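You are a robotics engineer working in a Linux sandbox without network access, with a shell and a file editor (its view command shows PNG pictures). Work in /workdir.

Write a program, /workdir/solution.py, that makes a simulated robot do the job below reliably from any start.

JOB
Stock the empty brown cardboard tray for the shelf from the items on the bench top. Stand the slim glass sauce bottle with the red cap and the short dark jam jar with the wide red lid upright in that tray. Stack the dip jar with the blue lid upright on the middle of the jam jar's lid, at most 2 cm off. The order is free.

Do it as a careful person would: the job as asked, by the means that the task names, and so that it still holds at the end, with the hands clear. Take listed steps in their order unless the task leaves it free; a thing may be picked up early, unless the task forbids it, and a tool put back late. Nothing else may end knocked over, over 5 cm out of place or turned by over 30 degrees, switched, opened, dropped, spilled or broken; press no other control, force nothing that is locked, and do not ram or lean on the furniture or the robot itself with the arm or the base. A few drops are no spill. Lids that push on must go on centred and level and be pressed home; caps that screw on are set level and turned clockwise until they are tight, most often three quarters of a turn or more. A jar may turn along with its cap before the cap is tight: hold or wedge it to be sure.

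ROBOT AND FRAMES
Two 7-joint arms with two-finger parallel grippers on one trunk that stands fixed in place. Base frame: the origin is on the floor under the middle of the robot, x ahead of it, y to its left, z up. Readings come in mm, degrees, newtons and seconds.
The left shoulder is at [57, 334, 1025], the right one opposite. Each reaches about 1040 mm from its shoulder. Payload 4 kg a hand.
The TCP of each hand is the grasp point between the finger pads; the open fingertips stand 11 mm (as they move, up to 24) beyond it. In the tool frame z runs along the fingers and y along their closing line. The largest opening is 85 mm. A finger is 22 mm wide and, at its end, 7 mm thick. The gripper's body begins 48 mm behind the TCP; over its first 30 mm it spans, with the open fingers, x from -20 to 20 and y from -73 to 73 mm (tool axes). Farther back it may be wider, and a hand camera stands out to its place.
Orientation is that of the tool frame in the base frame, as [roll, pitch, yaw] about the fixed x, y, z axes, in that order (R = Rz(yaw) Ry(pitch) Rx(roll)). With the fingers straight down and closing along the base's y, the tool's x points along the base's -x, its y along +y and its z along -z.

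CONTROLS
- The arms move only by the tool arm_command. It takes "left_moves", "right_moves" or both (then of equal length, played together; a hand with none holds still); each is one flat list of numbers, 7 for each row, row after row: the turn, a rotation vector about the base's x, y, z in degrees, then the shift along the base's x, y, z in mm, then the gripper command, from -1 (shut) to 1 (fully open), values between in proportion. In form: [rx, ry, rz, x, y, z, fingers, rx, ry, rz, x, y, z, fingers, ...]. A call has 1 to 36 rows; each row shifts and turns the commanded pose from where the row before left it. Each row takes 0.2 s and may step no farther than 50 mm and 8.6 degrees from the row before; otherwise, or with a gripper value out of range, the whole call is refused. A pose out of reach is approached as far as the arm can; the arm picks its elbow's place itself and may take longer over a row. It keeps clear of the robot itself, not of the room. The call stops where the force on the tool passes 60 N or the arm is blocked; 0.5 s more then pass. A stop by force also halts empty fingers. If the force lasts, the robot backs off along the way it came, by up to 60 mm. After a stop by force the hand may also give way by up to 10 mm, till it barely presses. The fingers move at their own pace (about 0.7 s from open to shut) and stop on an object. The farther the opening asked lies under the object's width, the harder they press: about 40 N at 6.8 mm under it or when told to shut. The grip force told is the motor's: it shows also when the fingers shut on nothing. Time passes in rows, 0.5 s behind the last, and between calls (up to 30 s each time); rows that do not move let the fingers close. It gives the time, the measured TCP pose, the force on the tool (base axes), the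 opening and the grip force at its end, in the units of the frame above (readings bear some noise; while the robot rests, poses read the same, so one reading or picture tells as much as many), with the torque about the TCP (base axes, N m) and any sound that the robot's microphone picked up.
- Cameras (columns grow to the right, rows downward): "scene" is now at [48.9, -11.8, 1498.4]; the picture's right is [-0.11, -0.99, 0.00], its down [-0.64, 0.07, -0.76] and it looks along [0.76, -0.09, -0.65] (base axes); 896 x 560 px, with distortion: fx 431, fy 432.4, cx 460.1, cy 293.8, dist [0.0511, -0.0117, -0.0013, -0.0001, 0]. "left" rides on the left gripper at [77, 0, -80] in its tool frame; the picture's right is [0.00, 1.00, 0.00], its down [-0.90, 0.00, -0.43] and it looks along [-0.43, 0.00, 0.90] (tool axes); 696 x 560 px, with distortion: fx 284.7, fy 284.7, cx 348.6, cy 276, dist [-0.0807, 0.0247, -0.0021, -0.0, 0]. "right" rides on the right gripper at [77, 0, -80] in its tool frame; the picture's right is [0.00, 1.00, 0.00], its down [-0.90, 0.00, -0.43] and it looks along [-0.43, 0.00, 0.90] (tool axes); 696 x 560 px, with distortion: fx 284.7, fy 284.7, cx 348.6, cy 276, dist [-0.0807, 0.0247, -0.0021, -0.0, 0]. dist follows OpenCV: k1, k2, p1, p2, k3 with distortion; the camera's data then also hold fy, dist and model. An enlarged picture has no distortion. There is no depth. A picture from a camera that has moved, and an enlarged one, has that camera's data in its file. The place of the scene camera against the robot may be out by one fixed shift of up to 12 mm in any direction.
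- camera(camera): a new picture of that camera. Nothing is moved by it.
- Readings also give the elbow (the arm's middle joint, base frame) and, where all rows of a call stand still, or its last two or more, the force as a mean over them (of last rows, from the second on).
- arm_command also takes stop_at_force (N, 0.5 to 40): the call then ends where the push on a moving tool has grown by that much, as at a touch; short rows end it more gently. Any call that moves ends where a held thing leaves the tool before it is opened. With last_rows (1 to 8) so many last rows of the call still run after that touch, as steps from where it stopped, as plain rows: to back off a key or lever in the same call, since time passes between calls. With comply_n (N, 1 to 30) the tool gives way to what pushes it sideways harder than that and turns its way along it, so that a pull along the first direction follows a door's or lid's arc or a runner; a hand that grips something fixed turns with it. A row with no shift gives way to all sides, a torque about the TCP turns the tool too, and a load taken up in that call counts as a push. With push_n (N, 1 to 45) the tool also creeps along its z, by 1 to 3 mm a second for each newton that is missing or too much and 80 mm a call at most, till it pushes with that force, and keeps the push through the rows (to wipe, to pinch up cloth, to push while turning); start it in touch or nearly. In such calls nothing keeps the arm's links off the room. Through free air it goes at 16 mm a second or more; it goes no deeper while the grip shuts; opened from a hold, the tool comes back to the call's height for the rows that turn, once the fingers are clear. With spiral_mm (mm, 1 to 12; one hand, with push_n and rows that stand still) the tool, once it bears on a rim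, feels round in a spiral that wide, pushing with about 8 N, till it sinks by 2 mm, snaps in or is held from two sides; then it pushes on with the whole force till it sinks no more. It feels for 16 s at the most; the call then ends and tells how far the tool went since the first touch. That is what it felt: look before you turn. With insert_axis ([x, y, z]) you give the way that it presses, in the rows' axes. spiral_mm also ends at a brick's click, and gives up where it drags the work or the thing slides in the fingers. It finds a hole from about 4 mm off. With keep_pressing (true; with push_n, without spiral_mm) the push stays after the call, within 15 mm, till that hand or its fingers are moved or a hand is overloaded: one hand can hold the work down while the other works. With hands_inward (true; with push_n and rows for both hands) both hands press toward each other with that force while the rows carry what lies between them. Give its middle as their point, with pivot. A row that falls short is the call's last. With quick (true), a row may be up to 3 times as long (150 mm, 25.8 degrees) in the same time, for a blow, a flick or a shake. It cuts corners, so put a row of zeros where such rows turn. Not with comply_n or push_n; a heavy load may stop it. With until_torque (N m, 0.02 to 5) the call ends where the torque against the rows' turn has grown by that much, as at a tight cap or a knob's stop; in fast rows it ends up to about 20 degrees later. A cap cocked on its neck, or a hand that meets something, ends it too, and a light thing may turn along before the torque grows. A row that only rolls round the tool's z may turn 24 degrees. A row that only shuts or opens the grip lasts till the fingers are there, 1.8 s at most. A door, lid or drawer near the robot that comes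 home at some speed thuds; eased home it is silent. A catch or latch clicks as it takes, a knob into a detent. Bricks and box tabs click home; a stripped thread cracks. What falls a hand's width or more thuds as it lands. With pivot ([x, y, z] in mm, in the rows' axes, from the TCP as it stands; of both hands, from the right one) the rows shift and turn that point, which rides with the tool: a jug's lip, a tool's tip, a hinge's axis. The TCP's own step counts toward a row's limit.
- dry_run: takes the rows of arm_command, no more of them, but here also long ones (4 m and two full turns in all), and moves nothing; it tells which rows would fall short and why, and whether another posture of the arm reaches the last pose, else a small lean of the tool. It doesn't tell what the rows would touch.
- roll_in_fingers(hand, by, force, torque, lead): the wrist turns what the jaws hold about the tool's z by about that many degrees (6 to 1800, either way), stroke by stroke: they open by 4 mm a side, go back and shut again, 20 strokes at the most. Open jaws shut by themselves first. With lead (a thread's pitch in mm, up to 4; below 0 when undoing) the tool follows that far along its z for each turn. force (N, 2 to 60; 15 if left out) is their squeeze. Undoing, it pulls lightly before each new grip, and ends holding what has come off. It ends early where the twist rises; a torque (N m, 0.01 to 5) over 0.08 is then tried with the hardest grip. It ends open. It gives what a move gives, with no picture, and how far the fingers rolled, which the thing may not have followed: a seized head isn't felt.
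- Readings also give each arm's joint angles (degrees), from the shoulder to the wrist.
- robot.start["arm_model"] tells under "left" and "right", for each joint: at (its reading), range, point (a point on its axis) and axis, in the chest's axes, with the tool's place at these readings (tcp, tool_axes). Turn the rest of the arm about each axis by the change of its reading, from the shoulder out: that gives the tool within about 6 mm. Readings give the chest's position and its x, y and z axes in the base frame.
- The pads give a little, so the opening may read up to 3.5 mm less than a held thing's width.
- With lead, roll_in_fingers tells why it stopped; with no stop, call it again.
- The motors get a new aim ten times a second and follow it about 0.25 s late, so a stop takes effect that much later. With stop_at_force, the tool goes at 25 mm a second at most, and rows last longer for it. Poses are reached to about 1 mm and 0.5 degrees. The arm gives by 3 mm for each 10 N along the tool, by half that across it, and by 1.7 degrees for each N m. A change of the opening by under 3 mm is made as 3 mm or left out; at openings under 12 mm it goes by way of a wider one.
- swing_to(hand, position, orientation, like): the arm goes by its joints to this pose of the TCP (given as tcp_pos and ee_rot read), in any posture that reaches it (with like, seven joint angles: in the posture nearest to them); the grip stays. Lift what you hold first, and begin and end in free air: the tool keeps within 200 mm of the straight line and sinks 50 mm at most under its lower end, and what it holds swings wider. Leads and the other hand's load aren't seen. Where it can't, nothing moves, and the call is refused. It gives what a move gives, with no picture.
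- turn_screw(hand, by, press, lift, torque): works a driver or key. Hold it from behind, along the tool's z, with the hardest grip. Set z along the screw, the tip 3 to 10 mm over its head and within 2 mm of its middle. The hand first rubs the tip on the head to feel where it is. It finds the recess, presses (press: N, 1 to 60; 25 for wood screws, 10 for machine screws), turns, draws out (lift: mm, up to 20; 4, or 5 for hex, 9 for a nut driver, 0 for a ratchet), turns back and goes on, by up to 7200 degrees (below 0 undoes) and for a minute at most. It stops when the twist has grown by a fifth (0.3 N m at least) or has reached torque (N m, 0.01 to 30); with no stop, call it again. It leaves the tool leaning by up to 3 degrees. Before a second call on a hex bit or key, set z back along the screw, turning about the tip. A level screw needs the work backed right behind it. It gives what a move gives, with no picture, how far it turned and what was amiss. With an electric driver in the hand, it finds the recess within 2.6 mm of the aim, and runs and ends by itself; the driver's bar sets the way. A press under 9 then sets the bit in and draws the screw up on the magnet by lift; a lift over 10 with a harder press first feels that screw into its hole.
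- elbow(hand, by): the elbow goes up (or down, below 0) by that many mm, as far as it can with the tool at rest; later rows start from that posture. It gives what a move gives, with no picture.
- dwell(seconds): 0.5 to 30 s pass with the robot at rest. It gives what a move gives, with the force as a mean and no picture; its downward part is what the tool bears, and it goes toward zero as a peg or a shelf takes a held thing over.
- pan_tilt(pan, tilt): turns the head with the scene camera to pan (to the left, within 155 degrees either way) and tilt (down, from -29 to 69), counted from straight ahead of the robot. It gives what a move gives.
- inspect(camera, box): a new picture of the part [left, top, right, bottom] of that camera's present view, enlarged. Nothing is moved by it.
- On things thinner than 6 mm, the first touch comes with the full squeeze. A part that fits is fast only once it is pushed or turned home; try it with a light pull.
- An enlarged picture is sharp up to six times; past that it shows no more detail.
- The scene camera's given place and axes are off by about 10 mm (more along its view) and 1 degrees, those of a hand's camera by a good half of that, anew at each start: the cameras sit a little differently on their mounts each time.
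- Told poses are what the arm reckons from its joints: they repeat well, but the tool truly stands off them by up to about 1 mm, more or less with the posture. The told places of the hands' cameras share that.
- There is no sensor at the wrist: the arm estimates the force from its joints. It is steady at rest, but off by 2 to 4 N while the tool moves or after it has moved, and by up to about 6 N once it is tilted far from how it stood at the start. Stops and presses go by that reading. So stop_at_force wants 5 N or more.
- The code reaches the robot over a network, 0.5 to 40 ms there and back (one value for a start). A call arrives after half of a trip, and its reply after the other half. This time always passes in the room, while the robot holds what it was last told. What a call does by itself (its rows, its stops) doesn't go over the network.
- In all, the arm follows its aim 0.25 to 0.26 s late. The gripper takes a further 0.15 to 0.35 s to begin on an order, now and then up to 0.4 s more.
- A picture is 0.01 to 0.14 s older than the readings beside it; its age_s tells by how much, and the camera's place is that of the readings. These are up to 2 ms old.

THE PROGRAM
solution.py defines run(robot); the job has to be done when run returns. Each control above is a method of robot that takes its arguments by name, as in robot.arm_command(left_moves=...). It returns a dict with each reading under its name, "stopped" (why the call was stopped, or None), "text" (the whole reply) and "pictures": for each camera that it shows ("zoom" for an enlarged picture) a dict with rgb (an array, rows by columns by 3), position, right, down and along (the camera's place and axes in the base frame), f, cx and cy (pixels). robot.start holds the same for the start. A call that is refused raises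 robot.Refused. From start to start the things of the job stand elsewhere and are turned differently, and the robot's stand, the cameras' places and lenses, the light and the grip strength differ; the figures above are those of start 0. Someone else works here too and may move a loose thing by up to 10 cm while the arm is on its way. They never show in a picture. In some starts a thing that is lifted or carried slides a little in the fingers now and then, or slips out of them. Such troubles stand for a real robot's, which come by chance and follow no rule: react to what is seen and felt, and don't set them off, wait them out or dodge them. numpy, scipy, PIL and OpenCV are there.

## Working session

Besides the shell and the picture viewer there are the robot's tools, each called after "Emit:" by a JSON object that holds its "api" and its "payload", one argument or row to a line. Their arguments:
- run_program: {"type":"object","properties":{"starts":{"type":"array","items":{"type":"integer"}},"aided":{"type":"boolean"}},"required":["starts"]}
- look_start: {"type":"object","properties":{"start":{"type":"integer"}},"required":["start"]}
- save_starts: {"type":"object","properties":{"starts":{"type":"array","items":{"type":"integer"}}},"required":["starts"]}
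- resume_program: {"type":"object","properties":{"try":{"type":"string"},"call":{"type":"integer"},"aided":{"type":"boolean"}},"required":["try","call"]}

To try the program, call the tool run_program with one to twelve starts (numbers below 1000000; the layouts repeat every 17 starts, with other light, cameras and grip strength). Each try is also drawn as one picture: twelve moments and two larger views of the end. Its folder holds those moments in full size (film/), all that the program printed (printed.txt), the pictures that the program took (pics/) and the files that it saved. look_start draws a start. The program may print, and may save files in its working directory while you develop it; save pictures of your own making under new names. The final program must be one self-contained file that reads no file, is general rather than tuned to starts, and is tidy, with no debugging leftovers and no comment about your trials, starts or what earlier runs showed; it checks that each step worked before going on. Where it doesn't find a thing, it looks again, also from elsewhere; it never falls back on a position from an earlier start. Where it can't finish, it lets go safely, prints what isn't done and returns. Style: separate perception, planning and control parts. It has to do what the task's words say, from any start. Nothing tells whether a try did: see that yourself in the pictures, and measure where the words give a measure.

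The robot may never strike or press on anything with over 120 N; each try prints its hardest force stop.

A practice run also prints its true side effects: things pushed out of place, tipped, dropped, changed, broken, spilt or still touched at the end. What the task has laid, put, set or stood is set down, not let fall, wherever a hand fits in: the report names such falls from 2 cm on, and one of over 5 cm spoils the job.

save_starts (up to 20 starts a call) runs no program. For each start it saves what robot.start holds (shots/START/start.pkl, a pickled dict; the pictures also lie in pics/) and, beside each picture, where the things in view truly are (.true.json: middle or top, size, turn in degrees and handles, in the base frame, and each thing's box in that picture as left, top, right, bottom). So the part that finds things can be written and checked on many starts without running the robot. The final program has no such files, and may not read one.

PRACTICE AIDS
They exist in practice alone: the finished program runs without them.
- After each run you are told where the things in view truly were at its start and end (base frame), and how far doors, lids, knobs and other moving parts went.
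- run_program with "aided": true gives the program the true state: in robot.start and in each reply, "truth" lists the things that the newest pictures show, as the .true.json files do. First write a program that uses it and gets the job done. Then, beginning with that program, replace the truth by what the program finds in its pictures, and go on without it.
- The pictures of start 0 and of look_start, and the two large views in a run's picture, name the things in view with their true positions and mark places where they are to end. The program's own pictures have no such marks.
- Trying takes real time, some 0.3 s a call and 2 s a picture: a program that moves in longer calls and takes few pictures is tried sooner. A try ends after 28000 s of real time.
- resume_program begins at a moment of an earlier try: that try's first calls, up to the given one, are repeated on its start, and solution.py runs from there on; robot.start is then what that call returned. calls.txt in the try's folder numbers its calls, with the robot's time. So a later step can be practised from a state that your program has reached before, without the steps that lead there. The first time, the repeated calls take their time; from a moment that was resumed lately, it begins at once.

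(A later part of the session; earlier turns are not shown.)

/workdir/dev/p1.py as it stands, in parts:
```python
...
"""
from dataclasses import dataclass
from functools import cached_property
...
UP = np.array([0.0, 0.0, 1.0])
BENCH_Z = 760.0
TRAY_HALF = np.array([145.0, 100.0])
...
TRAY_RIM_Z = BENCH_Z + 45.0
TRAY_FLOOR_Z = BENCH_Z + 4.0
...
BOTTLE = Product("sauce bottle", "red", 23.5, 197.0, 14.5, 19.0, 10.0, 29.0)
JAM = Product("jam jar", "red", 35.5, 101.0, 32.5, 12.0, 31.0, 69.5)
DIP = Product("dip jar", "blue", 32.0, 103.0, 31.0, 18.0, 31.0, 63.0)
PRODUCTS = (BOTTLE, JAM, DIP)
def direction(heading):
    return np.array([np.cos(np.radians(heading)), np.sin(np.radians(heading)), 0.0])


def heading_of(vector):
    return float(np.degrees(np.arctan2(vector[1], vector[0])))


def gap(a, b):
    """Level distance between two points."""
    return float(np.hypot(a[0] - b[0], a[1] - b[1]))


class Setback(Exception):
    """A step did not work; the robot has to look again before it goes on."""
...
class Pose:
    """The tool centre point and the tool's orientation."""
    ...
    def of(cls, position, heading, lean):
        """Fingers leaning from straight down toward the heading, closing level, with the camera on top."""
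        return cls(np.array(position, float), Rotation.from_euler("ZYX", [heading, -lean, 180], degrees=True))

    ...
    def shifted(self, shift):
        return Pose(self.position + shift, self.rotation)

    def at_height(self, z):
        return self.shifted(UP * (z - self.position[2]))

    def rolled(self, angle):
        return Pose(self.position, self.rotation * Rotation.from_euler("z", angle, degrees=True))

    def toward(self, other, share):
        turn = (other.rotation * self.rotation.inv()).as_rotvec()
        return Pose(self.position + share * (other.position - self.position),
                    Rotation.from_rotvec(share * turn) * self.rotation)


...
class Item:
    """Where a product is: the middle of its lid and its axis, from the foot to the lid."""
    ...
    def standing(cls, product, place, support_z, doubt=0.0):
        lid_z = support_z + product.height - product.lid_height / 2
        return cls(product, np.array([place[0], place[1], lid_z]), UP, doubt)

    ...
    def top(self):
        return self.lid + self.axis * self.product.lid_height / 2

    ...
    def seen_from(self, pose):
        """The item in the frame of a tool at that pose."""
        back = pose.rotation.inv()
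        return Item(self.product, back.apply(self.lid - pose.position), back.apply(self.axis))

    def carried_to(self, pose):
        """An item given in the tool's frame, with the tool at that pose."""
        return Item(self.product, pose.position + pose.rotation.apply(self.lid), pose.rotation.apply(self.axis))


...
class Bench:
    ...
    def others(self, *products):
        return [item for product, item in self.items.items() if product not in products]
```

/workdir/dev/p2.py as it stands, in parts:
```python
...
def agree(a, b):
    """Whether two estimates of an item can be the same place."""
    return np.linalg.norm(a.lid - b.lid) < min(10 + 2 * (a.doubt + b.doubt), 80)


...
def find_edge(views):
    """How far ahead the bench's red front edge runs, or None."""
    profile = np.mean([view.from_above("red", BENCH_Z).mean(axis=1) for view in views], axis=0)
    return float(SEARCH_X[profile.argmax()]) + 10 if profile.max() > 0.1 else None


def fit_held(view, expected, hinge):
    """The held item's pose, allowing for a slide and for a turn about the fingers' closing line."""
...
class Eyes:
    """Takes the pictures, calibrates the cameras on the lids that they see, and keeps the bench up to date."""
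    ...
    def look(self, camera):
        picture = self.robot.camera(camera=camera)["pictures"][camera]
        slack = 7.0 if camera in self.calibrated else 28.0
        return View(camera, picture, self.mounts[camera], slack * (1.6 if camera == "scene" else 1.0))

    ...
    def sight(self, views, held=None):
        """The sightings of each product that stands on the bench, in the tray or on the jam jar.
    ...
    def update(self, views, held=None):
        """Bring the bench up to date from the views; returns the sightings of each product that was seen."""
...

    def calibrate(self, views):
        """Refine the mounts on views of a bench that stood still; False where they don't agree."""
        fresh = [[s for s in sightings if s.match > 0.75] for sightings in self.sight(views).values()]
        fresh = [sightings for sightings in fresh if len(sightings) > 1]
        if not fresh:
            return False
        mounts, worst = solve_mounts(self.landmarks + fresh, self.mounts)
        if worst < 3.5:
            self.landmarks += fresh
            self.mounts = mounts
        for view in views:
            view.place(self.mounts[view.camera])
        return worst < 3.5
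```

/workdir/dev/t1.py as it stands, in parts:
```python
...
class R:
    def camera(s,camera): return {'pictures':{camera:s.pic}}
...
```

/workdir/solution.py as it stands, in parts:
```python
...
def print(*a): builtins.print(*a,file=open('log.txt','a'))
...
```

```bash
cd /workdir/dev; cat > p3.py <<'E'

# ---------------------------------------------------------------- planning

SIDES = {"left": 1.0, "right": -1.0}
SHOULDER = np.array([57.0, 334.0, 1025.0])
WRIST_BEHIND_TCP = 310.0
WRIST_RANGE = (265.0, 722.0)
TRAVEL_Z = TRAY_FLOOR_Z + JAM.height + DIP.height + 72.0
CARRY_GAP = 25.0
HAND_BALLS = np.array([  # middle in the tool's frame and radius: open fingers, palm, forearm, cameras
    [0, 48, 0, 16], [0, -48, 0, 16], [0, 52, -45, 24], [0, -52, -45, 24], [0, 42, -78, 28], [0, -42, -78, 28],
    [0, 0, -80, 32], [0, 0, -120, 45], [0, 0, -170, 50], [0, 0, -230, 50], [0, 0, -310, 55],
    [77, 0, -85, 25], [55, 25, -165, 30], [55, -25, -165, 30]], float)


def shoulder(hand):
    return SHOULDER * [1, SIDES[hand], 1]


def rest_pose(hand):
    """Clear of the work and of the head's view, with the hand's camera facing the middle of the bench."""
    return Pose.of([510, 420 * SIDES[hand], 1090], -25 * SIDES[hand], 40)


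def lookout_poses(hand):
    return [Pose.of([x, y * SIDES[hand], 1090], heading * SIDES[hand], 35)
            for x, y, heading in ((620, 460, 10), (720, 300, 0), (620, 120, -20))]


def reach_margin(hand, pose):
    wrist = pose.position - pose.rotation.apply(UP * WRIST_BEHIND_TCP)
    distance = np.linalg.norm(wrist - shoulder(hand))
    return min(distance - WRIST_RANGE[0], WRIST_RANGE[1] - distance)


def columns(items):
    """The items as upright columns: rows of x, y, radius and top."""
    return np.array([[*item.lid[:2], item.product.radius, item.top[2]] for item in items]).reshape(-1, 4)


def clearance(pose, obstacles, hold=None):
    """The least distance from the hand, and from what it holds, to the obstacle columns."""
    if not len(obstacles):
        return np.inf
    balls = pose.position + pose.rotation.apply(HAND_BALLS[:, :3])
    beside = np.linalg.norm(balls[:, None, :2] - obstacles[:, :2], axis=2) - obstacles[:, 2]
    over = balls[:, 2:] - obstacles[:, 3]
    least = (np.hypot(np.maximum(beside, 0), np.maximum(over, 0)) - HAND_BALLS[:, 3:]).min()
    if hold:
        foot = hold.carried_to(pose).foot
        beside = np.linalg.norm(foot[:2] - obstacles[:, :2], axis=1) - obstacles[:, 2] - hold.product.radius
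        least = min(least, np.maximum(beside, foot[2] - obstacles[:, 3] + 10).min())
    return least


def tightness(hand, pose, obstacles, hold=None):
    """A cost that grows near the end of the arm's reach and near obstacles; infinite where it won't do."""
    reach, room = reach_margin(hand, pose), clearance(pose, obstacles, hold)
    return np.inf if reach < 0 or room < 3 else max(0, 30 - reach) + 3 * max(0, 35 - room)


def best_heading(hand, pose_for, obstacles):
    """The cost and the pose of the best heading; pose_for gives the pose for a heading."""
    straight = heading_of(pose_for(0).position - shoulder(hand))
    options = []
    for swivel in range(-75, 76, 15):
        pose = pose_for(straight + swivel)
        cost = 0.4 * abs(swivel) + tightness(hand, pose, obstacles)
        options.append((cost + tightness(hand, pose.at_height(TRAVEL_Z), obstacles), pose))
    return min(options, key=lambda option: option[0])


def around(product, spot):
    """The products that don't count as obstacles where this one is set on that spot."""
    return (product, JAM) if spot[2] > TRAY_RIM_Z else (product,)


def plan_grasp(bench, product, spot, hands):
    """The hand and its pose for taking the standing product, such that it can also be set on the spot."""
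    grip_height = UP * (product.height - product.grip_depth)
    ends = [(place + grip_height, columns(bench.others(*around(product, place))))
            for place in (bench.items[product].foot, spot)]
    options = []
    for hand in hands:
        for lean in range(20, 66, 5):
            (cost, pose), (later, _) = [best_heading(hand, lambda h: Pose.of(point, h, lean), obstacles)
                                        for point, obstacles in ends]
            options.append((cost + later + abs(lean - 28), hand, pose))
    cost, hand, pose = min(options, key=lambda option: option[0])
    if not np.isfinite(cost):
        raise Setback(f"no hand can take the {product.name} to its place")
    return hand, pose


def plan_release(bench, hand, hold, spot):
    """The pose at which the held item stands upright on the spot."""
    lean = np.degrees(np.arctan2(hold.axis[0], -hold.axis[2]))

    def pose_for(heading):
        pose = Pose.of(spot, heading, lean)
        return pose.shifted(spot - hold.carried_to(pose).foot)

    cost, pose = best_heading(hand, pose_for, columns(bench.others(*around(hold.product, spot))))
    if not np.isfinite(cost):
        raise Setback(f"the {hand} hand can't reach the place for the {hold.product.name}")
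    return pose


def plan_route(bench, hand, hold, start, release):
    """Poses, about 25 mm apart, that carry the held item over the bench, round the others, to above its place."""
    obstacles = columns(bench.others(hold.product))
    spot = hold.carried_to(release).foot
    low, last = TRAY_RIM_Z + CARRY_GAP, max(TRAY_RIM_Z, spot[2]) + CARRY_GAP
    line = release.position - start.position
    across = direction(heading_of(line) + 90)
    options = []
    for extra, offset, share in itertools.product((0, 60, 155), range(-160, 161, 20), (0.5, 0.25, 0.75)):
        via = start.position + share * line + offset * across
        length = gap(start.position, via) + gap(via, release.position)
        options.append((length + 2 * extra, extra, via, gap(start.position, via) / max(length, 1e-6), length))
    best_cost, best = np.inf, None
    for cost, extra, via, knee, length in sorted(options, key=lambda option: option[0]):
        route, worst = [], 0.0
        for share in np.linspace(0, 1, 2 + int(length / 25)):
            if cost + worst >= best_cost:
                break
            place = [np.interp(share, (0, knee, 1), values) for values in zip(start.position, via, release.position)]
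            pose = Pose(np.array(place), start.toward(release, share).rotation)
            foot = hold.carried_to(pose).foot
            foot_z = max(low + extra, np.interp(gap(foot, spot), (125, 225), (last, low)))
            route.append(pose.shifted(UP * (foot_z - foot[2])))
            if share > 0:
                overhang = max(0.0, bench.edge_x + hold.product.radius - foot[0])
                worst = max(worst, 3 * tightness(hand, route[-1], obstacles, hold) + 5 * overhang)
        if cost + worst < best_cost:
            best_cost, best = cost + worst, route
    if best is None:
        raise Setback(f"no clear way for the {hold.product.name}")
    return best


def crowding(places, items, wanted):
    """For each place, by how much the nearest item is closer than wanted."""
    return np.max([wanted - np.linalg.norm(places[:, :2] - item.lid[:2], axis=1) for item in items]
                  + [np.zeros(len(places))], axis=0)


def tray_spot(bench, product, origin):
    """Where the product is to stand: the bottle in the far corner on its side, the jam jar near the middle."""
    tray = bench.tray
    span = np.arange(-90.0, 91.0, 5.0)
    places = tray.centre + np.array(list(itertools.product(span, span))) @ tray.axes
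    places = places[tray.room(places) > product.radius + 24]
    aside = np.sign(origin[1] - tray.centre[1])
    wish = tray.centre + (np.array([120, 120 * aside, 0]) if product is BOTTLE else 0)
    cost = (np.linalg.norm(places - wish, axis=1) + 3 * crowding(places, bench.others(product), 150)
            + 10 * np.maximum(0, bench.edge_x + 70 - places[:, 0]))
    return places[cost.argmin()]


def bench_spot(bench, product, origin):
    """A free place on the bench top as near as can be to where the product was taken from."""
    span = np.arange(-160.0, 161.0, 10.0)
    places = np.array([[origin[0] + dx, origin[1] + dy, BENCH_Z] for dx in span for dy in span])
    cost = (np.linalg.norm(places - origin, axis=1) + 5 * crowding(places, bench.others(product), 100)
            + 10 * np.maximum(0, bench.edge_x + product.radius - places[:, 0])
            + 10 * np.maximum(0, bench.tray.room(places) + product.radius + 25))
    return places[cost.argmin()]


def goal_spot(bench, product, origin):
    return bench.items[JAM].top if product is DIP else tray_spot(bench, product, origin)


def in_tray(bench, item):
    return item.tilt < 5 and item.foot[2] < TRAY_RIM_Z and bench.tray.room(item.foot) > item.product.radius - 8

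E
cat > p4.py <<'E'

# ---------------------------------------------------------------- control

OPEN, SHUT = 1.0, -1.0
ROWS_PER_CALL = 36
ELBOW_UP = [0, 15, 0, 105, 0, 25, 0]


class Slipped(Setback):
    """The held item has left the fingers."""


class Arm:
    """One arm: turns poses into rows and checks that each move got there."""

    def __init__(self, robot, hand):
        self.robot, self.hand = robot, hand
        self.readings = robot.start
        self.fingers = OPEN

    @property
    def pose(self):
        return Pose(np.array(self.readings[f"{self.hand}_tcp_pos"], float),
                    Rotation.from_euler("xyz", self.readings[f"{self.hand}_ee_rot"], degrees=True))

    @property
    def width(self):
        return self.readings[f"{self.hand}_gripper_width"]

    def rows_through(self, poses, step):
        rows, before = [], self.pose
        for pose in poses:
            turn = (pose.rotation * before.rotation.inv()).as_rotvec(degrees=True)
            shift = pose.position - before.position
            count = int(max(1, np.ceil(np.linalg.norm(shift) / step), np.ceil(np.linalg.norm(turn) / 8)))
            rows += [[*(turn / count), *(shift / count), self.fingers]] * count
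            before = pose
        return rows

    def play(self, rows, **options):
        """Run the rows; True where a call was stopped before its end."""
        for first in range(0, len(rows), ROWS_PER_CALL):
            moves = [float(value) for row in rows[first:first + ROWS_PER_CALL] for value in row]
            try:
                self.readings = self.robot.arm_command(**{f"{self.hand}_moves": moves}, **options)
            except self.robot.Refused as refusal:
                raise Setback(f"a move of the {self.hand} arm was refused: {refusal}") from refusal
            if self.readings["stopped"]:
                return True
        return False

    def is_at(self, pose, within=6.0):
        turn = np.degrees((pose.rotation * self.pose.rotation.inv()).magnitude())
        return np.linalg.norm(pose.position - self.pose.position) < within and turn < within / 2

    def move(self, *poses, step=45.0):
        if self.play(self.rows_through(poses, step)) or not self.is_at(poses[-1]):
            raise Setback(f"the {self.hand} arm stopped short: {self.readings['stopped'] or 'out of reach'}")

    def feel(self, pose, step, force):
        """Go slowly toward the pose; True where something was touched on the way."""
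        return self.play(self.rows_through([pose], step), stop_at_force=force)

    def set_fingers(self, fingers):
        self.fingers = fingers
        for _ in range(3):
            if not self.play([[0, 0, 0, 0, 0, 0, fingers]]) and (fingers == SHUT or self.width > 82):
                return
        raise Setback(f"the {self.hand} fingers don't move as told")

    def swing(self, pose):
        try:
            self.readings = self.robot.swing_to(
                hand=self.hand, position=pose.position.tolist(),
                orientation=pose.rotation.as_euler("xyz", degrees=True).tolist(), like=ELBOW_UP)
        except self.robot.Refused as refusal:
            raise Setback(f"the {self.hand} arm can't swing there: {refusal}") from refusal

    def rise(self):
        if self.pose.position[2] < TRAVEL_Z - 10:
            self.play(self.rows_through([self.pose.at_height(TRAVEL_Z)], 30.0))

    def rest(self):
        """Go up and back to the rest pose, by the joints where a straight move doesn't get there."""
        pose = rest_pose(self.hand)
        if self.is_at(pose):
            return
        self.rise()
        if np.degrees((pose.rotation * self.pose.rotation.inv()).magnitude()) < 120:
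            self.play(self.rows_through([pose], 45.0))
        if not self.is_at(pose):
            self.swing(pose)

E
cat > p5.py <<'E'

# ---------------------------------------------------------------- the job

MAX_TRANSFERS = 18
HOVER_GAP = 40.0
STACK_TOLERANCE = 12.0


class Transfer:
    """One product taken up from where it stands and set down on its place, with a look at each stage."""

    def __init__(self, eyes, arms, product):
        self.eyes, self.bench, self.arms, self.product = eyes, eyes.bench, arms, product
        self.origin = self.bench.items[product].foot
        self.arm = None
        self.hold = None
        self.first_hold = self.first_fit = self.last_fit = None

    def run(self, choose_spot):
        self.approach(choose_spot)
        self.take()
        try:
            self.deliver(choose_spot)
        except Setback:
            self.give_up()
            raise

    def locate(self):
        """Look round and return the product, which the hand's own camera has to see."""
        sightings = self.eyes.update(self.eyes.look_round()).get(self.product, [])
        if not any(s.view.camera == self.arm.hand and s.match > 0.6 for s in sightings):
            raise Setback(f"the {self.product.name} isn't under the hand")
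        return self.bench.items[self.product]

    def plan(self, choose_spot, hands):
        return plan_grasp(self.bench, self.product, choose_spot(self.bench, self.product, self.origin), hands)

    def calibrate_hand(self):
        """Roll the hand over the product, so that its camera's mount shows in the pictures."""
        arm, hand = self.arm, self.arm.hand
        views = [self.eyes.look(hand)]
        self.eyes.update(views)
        lid = self.bench.items[self.product].lid
        z = 90 + max(item.top[2] for item in self.bench.items.values() if gap(item.lid, lid) < 250)
        pose = Pose(np.array([lid[0], lid[1], z]), arm.pose.rotation)
        arm.move(pose.at_height(max(z, TRAVEL_Z)), pose)
        for roll in (-60, 60, 0):
            arm.move(pose.rolled(roll))
            views.append(self.eyes.look(hand))
        if not self.eyes.calibrate(views, self.product):
            raise Setback(f"the {hand} camera's pictures of the {self.product.name} don't agree")
        self.eyes.calibrated.add(hand)

    def approach(self, choose_spot):
        """Bring the open fingers down on both sides of the product."""
        hand, grasp = self.plan(choose_spot, self.arms)
        self.arm = arm = self.arms[hand]
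        arm.move(grasp.at_height(TRAVEL_Z))
        if hand not in self.eyes.calibrated:
            self.calibrate_hand()
        for _ in range(6):
            item = self.locate()
            hover_z = item.top[2] + HOVER_GAP
            shift = (item.lid - arm.pose.position) * [1, 1, 0]
            blocked = clearance(grasp, columns(self.bench.others(*around(self.product, item.foot)))) < 3
            if arm.pose.position[2] > hover_z + 10 or np.linalg.norm(shift) > 15 or blocked:
                _, grasp = self.plan(choose_spot, [hand])
                if not arm.is_at(grasp.at_height(arm.pose.position[2]), 15):
                    arm.rise()
                    arm.move(grasp.at_height(TRAVEL_Z))
                arm.move(grasp.at_height(hover_z), step=30)
                continue
            grasp = Pose(item.top - UP * self.product.grip_depth, grasp.rotation)
            if np.linalg.norm(shift) > 2.5:
                arm.move(grasp.at_height(hover_z))
                continue
            arm.feel(grasp, step=5, force=9)
            if arm.is_at(grasp, 4) and gap(self.locate().lid, arm.pose.position) < 5:
                return
            arm.move(arm.pose.at_height(hover_z), step=20)
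        raise Setback(f"the fingers didn't get round the {self.product.name}")

    def take(self):
        arm, product = self.arm, self.product
        item = self.bench.items.pop(product)
        self.origin = item.foot
        arm.set_fingers(SHUT)
        hinge = arm.pose.rotation.apply([0.0, 1.0, 0.0])
        item = Item(product, item.lid + hinge * (hinge @ (arm.pose.position - item.lid)), UP)
        fitted, match = fit_held(self.eyes.look(arm.hand), item, hinge)
        if abs(arm.width - product.grip_width) > 4.5 or match < 0.5:
            raise Setback(f"the fingers shut to {arm.width:.0f} mm, not on the {product.name}")
        self.hold = self.first_hold = item.seen_from(arm.pose)
        self.first_fit = self.last_fit = fitted.seen_from(arm.pose)

    def check_hold(self, view):
        """See that the product is still in the fingers, and how far it has slid or turned there."""
        pose = self.arm.pose
        fitted, match = fit_held(view, self.last_fit.carried_to(pose), pose.rotation.apply([0.0, 1.0, 0.0]))
        if self.arm.width < self.product.grip_width - 12 or match < 0.35:
            self.hold = None
            raise Slipped(f"the {self.product.name} slipped out of the fingers")
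        self.last_fit = fitted.seen_from(pose)
        turn, _ = Rotation.align_vectors(self.last_fit.axis, self.first_fit.axis)
        axis = turn.apply(self.first_hold.axis) if np.degrees(turn.magnitude()) > 2.5 else self.first_hold.axis
        self.hold = Item(self.product, self.first_hold.lid + (self.last_fit.lid - self.first_fit.lid) * [1, 0, 1], axis)

    def look_round(self):
        views = self.eyes.look_round()
        self.check_hold(next(view for view in views if view.camera == self.arm.hand))
        self.eyes.update(views, self.hold.carried_to(self.arm.pose))

    def deliver(self, choose_spot):
        """Carry the product in short legs, looking after each, and set it down."""
        arm, spot, misses = self.arm, None, 0
        for _ in range(16):
            wanted = choose_spot(self.bench, self.product, self.origin)
            if spot is None or np.linalg.norm(wanted - spot) > (2 if wanted[2] > TRAY_RIM_Z else 12):
                spot = wanted
            release = plan_release(self.bench, arm.hand, self.hold, spot)
            height = arm.pose.position[2] - release.position[2]
            if height > 10 and arm.is_at(release.shifted(UP * height), 4):
                if self.set_down(release, spot):
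                    return
                misses += 1
                if misses == 3:
                    break
                arm.move(arm.pose.at_height(release.position[2] + height), step=20)
            else:
                route = plan_route(self.bench, arm.hand, self.hold, arm.pose, release)
                leg = route[:1] if route[0].position[2] > arm.pose.position[2] + 30 else route[:7]
                arm.move(*leg, step=28)
            self.look_round()
        raise Setback(f"the {self.product.name} couldn't be set down on its place")

    def set_down(self, release, spot):
        """Lower until the touch; let go only where the product then stands upright on the spot."""
        arm = self.arm
        touched = (arm.feel(release.shifted(UP * 14), step=5, force=8)
                   or arm.feel(release.shifted(UP * -9), step=2, force=6))
        self.check_hold(self.eyes.look(arm.hand))
        item = self.hold.carried_to(arm.pose)
        if not touched or abs(item.foot[2] - spot[2]) > 6 or gap(item.foot, spot) > 9 or item.tilt > 5:
            return False
        arm.set_fingers(OPEN)
        self.hold = None
        self.bench.items[self.product] = Item.standing(self.product, item.foot, spot[2], doubt=3.0)
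        arm.move(arm.pose.at_height(item.top[2] + HOVER_GAP + 10), step=20)
        self.eyes.update([self.eyes.look(arm.hand)])
        return True

    def give_up(self):
        """Put what is still held back on the bench, or at least down on what is under it."""
        try:
            if self.hold:
                self.look_round()
                self.deliver(bench_spot)
        except Setback:
            if self.hold:
                drop = self.hold.carried_to(self.arm.pose).foot[2] - BENCH_Z
                self.arm.feel(self.arm.pose.shifted(UP * -(drop + 5)), step=4, force=8)


class Job:
    """Looks at the bench, does the next transfer that is still wanted, and looks again."""

    def __init__(self, robot):
        self.robot = robot
        self.eyes = Eyes(robot)
        self.bench = self.eyes.bench
        self.arms = {hand: Arm(robot, hand) for hand in SIDES}
        self.set_by_hand = set()
        self.seen = {}

    def withdraw(self):
        for arm in self.arms.values():
            if arm.fingers != OPEN or arm.width < 82:
                arm.set_fingers(OPEN)
            arm.rest()

    def missing(self):
        covered = {JAM} if self.stacked() else set()
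        return [product for product in PRODUCTS if product not in self.seen and product not in covered]

    def survey(self):
        """Look from the rest poses, and from elsewhere for whatever doesn't show."""
        self.withdraw()
        views = self.eyes.look_round()
        self.seen = self.eyes.update(views)
        if self.eyes.calibrate(views) and self.eyes.calibrated:
            self.eyes.calibrated.add("scene")
        for hand, arm in self.arms.items():
            for pose in lookout_poses(hand):
                if self.missing() or self.bench.tray is None:
                    arm.move(pose)
                    self.seen.update(self.eyes.update(self.eyes.look_round()))
            arm.rest()
        for product in self.missing():
            self.bench.items.pop(product, None)
        if self.bench.tray and self.bench.edge_x is None:
            self.bench.edge_x = find_edge(views) or self.bench.tray.centre[0] - TRAY_HALF[1]

    def stacked(self):
        """Whether the dip jar is seen on top of the jam jar."""
        items = self.bench.items
        return (DIP in self.seen and JAM in items and items[DIP].foot[2] > TRAY_RIM_Z
                and gap(items[DIP].lid, items[JAM].lid) < 2 * JAM.lid_radius)

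    def stack_offset(self):
        """How far the dip jar is off the jam jar's middle, by views that show both where there are any."""
        offsets = [dip.item.lid - jam.item.lid for dip in self.seen[DIP] for jam in self.seen.get(JAM, [])
                   if dip.view is jam.view]
        offsets.append(self.bench.items[DIP].lid - self.bench.items[JAM].lid)
        return gap(np.median(offsets, axis=0), UP)

    def done(self, product):
        if product not in self.set_by_hand or product not in self.bench.items:
            return False
        if product is DIP:
            return self.done(JAM) and self.stacked() and self.stack_offset() < STACK_TOLERANCE
        return in_tray(self.bench, self.bench.items[product])

    def next_steps(self):
        """The transfers that could come next, best first, as a product and how to choose its spot."""
        if self.bench.tray is None:
            return []
        wanted = [product for product in PRODUCTS if product in self.bench.items and not self.done(product)]
        steps = []
        for product in wanted:
            if product is JAM and self.stacked():
                steps.append((DIP, bench_spot))
            elif product is not DIP or self.done(JAM):
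                steps.append((product, goal_spot))
        return steps

    def run(self):
        self.robot.pan_tilt(pan=0, tilt=48)
        failures = dict.fromkeys(PRODUCTS, 0)
        for _ in range(MAX_TRANSFERS):
            try:
                self.survey()
                steps = self.next_steps()
                if not steps:
                    return
                product, choose_spot = min(steps, key=lambda step: failures[step[0]] // 2)
                self.set_by_hand.discard(product)
                failures[product] += 1
                Transfer(self.eyes, self.arms, product).run(choose_spot)
                failures[product] -= 1
                self.set_by_hand.add(product)
            except Setback as setback:
                print(f"Looking again: {setback}.")
        self.survey()

    def report(self):
        wanted = {BOTTLE: "upright in the tray", JAM: "upright in the tray", DIP: "stacked on the jam jar in the tray"}
        undone = [f"the {product.name} is not {wanted[product]}" for product in PRODUCTS if not self.done(product)]
        if undone:
            print("Not done: " + "; ".join(undone) + ".")
        else:
            print(f"Done: bottle and jam jar stand in the tray, the dip jar {self.stack_offset():.0f} mm off the lid's middle.")


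def run(robot):
    job = Job(robot)
    try:
        job.run()
    except Setback as setback:
        print(f"Stopping: {setback}.")
    job.report()
E
python3 - <<'E'
s=open('p1.py').read()
s=s.replace('from dataclasses import','import itertools\nfrom dataclasses import'); open('p1.py','w').write(s)
s=open('p2.py').read()
a=s.index('    def calibrate(self'); b=s.index('        mounts, worst = solve_mounts')
s=s[:a]+'''    def calibrate(self, views, product=None):
        """Refine the mounts on views of a bench that stood still; False where they don't agree.

        A product that is named has to show in all of the views but one.
        """
        clear = {p: [s for s in sightings if s.match > 0.75] for p, sightings in self.sight(views).items()}
        fresh = [sightings for sightings in clear.values() if len(sightings) > 1]
        if not fresh or (product and len(clear.get(product, [])) < len(views) - 1):
            return False
'''+s[b:]
open('p2.py','w').write(s)
E
cat > dbg.py <<'E'


# ======== development hooks
import pickle as _pk, traceback as _tb, time as _time
_clean_run = run
def _log(*a):
    with open('log.txt','a') as f: print(*a,file=f)
_TN={'red chilli sauce bottle':'B','small jam jar':'J','mint dip jar':'D','delivery tray':'T'}
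class _Spy:
    def __init__(s,robot): s._r=robot; s.T={}; s.t=0; s.note(robot.start)
    def note(s,r):
        for t in r.get('truth',[]):
            if t['name'] in _TN: s.T[_TN[t['name']]]=t
    def tr(s): return ' '.join(f"{k}{[int(v) for v in t.get('centre',t.get('top'))]}{'/'+str(t['tilt']) if t.get('tilt') else ''}" for k,t in sorted(s.T.items()))
    def __getattr__(s,n):
        a=getattr(s._r,n)
        if n in('start','Refused'): return a
        def call(**k):
            r=a(**k); s.note(r); s.t=r.get('time',s.t)
            if n in('arm_command','swing_to'):
                h=k.get('hand') or ('left' if 'left_moves' in k else 'right')
                who=[f.name for f in _tb.extract_stack() if f.filename==__file__ or 'solution' in f.filename][-4:-1]
                ex=[l[:110] for l in r['text'].split('\n') if not l.startswith(('time','left_','right_','chest','head','left joints','right joints','stopped in'))]
                _log(f"{s.t:6.1f} {'.'.join(who):28s} {h[0]} {np.round(r[h+'_tcp_pos']).astype(int).tolist()} w{r[h+'_gripper_width']} g{r[h+'_grip_force']:.0f} F{r[h+'_ft_force'][2]}",('STOP '+r['stopped'][:100]) if r['stopped'] else '',ex or '',s.tr())
            return r
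        return call
def _fmt(it): return f"{it.product.name[:3]}{np.round(it.lid,1).tolist()}" + (f"/{it.tilt:.0f}" if it.tilt>.5 else '')
_up=Eyes.update
def _update(s,views,held=None):
    t=_time.time(); seen=_up(s,views,held); tr=s.bench.tray
    _log('       see',' '.join(_fmt(s.bench.items[p])+''.join(f"{g.view.camera[0]}{int(g.match*9.9)}" for g in seen.get(p,[])) for p in PRODUCTS if p in s.bench.items),tr and (np.round(tr.centre[:2]).tolist(),round(float(tr.heading))),f'{_time.time()-t:.1f}s')
    return seen
Eyes.update=_update
_ch=Transfer.check_hold
def _check(s,v):
    _ch(s,v); it=s.hold.carried_to(s.arm.pose)
    raw=np.degrees(Rotation.align_vectors(s.last_fit.axis,s.first_fit.axis)[0].as_rotvec()[1])
    _log('       hold',s.product.name,'slid',np.round(s.arm.pose.rotation.apply(s.hold.lid-s.first_hold.lid),1).tolist(),f'turn {raw:.1f} foot',np.round(it.foot,1).tolist())
Transfer.check_hold=_check
_ca=Eyes.calibrate
def _cal(s,views,product=None):
    ok=_ca(s,views,product); _log('       cal',ok,{k[0]:np.round(v,1).tolist() for k,v in s.mounts.items()}); return ok
Eyes.calibrate=_cal
_si=Setback.__init__
def _sinit(s,*a): _log('SETBACK',*a); Exception.__init__(s,*a)
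Setback.__init__=_sinit
def run(robot):
    _clean_run(_Spy(robot))
E
cat > build.sh <<'E'
#!/bin/bash
cd /workdir/dev; cat p1.py p2.py p3.py p4.py p5.py > clean.py
if [ "$1" = clean ]; then cp clean.py ../solution.py; else cat clean.py dbg.py $1 > ../solution.py; fi
python3 -c "import runpy; runpy.run_path('/workdir/solution.py')" && wc -l clean.py
E
chmod +x build.sh; ./build.sh
```

```text
1060 clean.py
```

Emit:
{"api": "run_program", "payload": {
  "starts": [1004],
  "aided": true
}}

```text
start 1004: the program ran to its end; ended at 127 s after 137 calls; force stops 0; side effects: none; picture: runs/006_start1004/film.png
truly, at the start (base frame, mm): red chilli sauce bottle middle [769.0, -216.0, 857.0], turned -73.0 degrees; delivery tray top [709.0, 64.0, 764.0], turned -89.0 degrees; small jam jar middle [683.0, 387.0, 809.0], turned -162.0 degrees; mint dip jar middle [629.0, -320.0, 810.0], turned 105.0 degrees; small jam lid middle [683.0, 387.0, 855.0], turned -162.0 degrees; cardboard delivery tray middle [709.0, 64.0, 782.0], turned -89.0 degrees
truly, at the end (base frame, mm): red chilli sauce bottle middle [761.0, -27.0, 861.0], turned -59.0 degrees; delivery tray top [709.0, 64.0, 764.0], turned -89.0 degrees; small jam jar middle [693.0, 100.0, 813.0], turned 175.0 degrees; mint dip jar middle [692.0, 99.0, 915.0], turned 138.0 degrees; small jam lid middle [693.0, 100.0, 859.0], turned 175.0 degrees; mint dip lid middle [692.0, 99.0, 960.0], turned 138.0 degrees
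truly, parts that move: relish carton front flap turns from 0 (shut) to 150 (open) degrees: -0 at the start, -0 to -0 on the way, -0 at the end; spray bottle trigger turns from 0 (shut) to 20 (open) degrees: -0 at the start, -0 to -0 on the way, -0 at the end; relish carton right flap turns from 0 (shut) to 150 (open) degrees: -0 at the start, -0 to -0 on the way, -0 at the end; power switch slides from 0 (shut) to 10 (open) mm: 10 at the start, 10 to 10 on the way, 10 at the end; clear key slides from 0 (shut) to 3 (open) mm: -0 at the start, -0 to -0 on the way, -0 at the end; print key slides from 0 (shut) to 3 (open) mm: -0 at the start, -0 to -0 on the way, -0 at the end; left stock cupboard door turns from 0 (shut) to 108 (open) degrees: 0 at the start, 0 to 0 on the way, 0 at the end; right stock cupboard door turns from 0 (shut) to 108 (open) degrees: 0 at the start, 0 to 0 on the way, 0 at the end
Done: bottle and jam jar stand in the tray, the dip jar 2 mm off the lid's middle.
```

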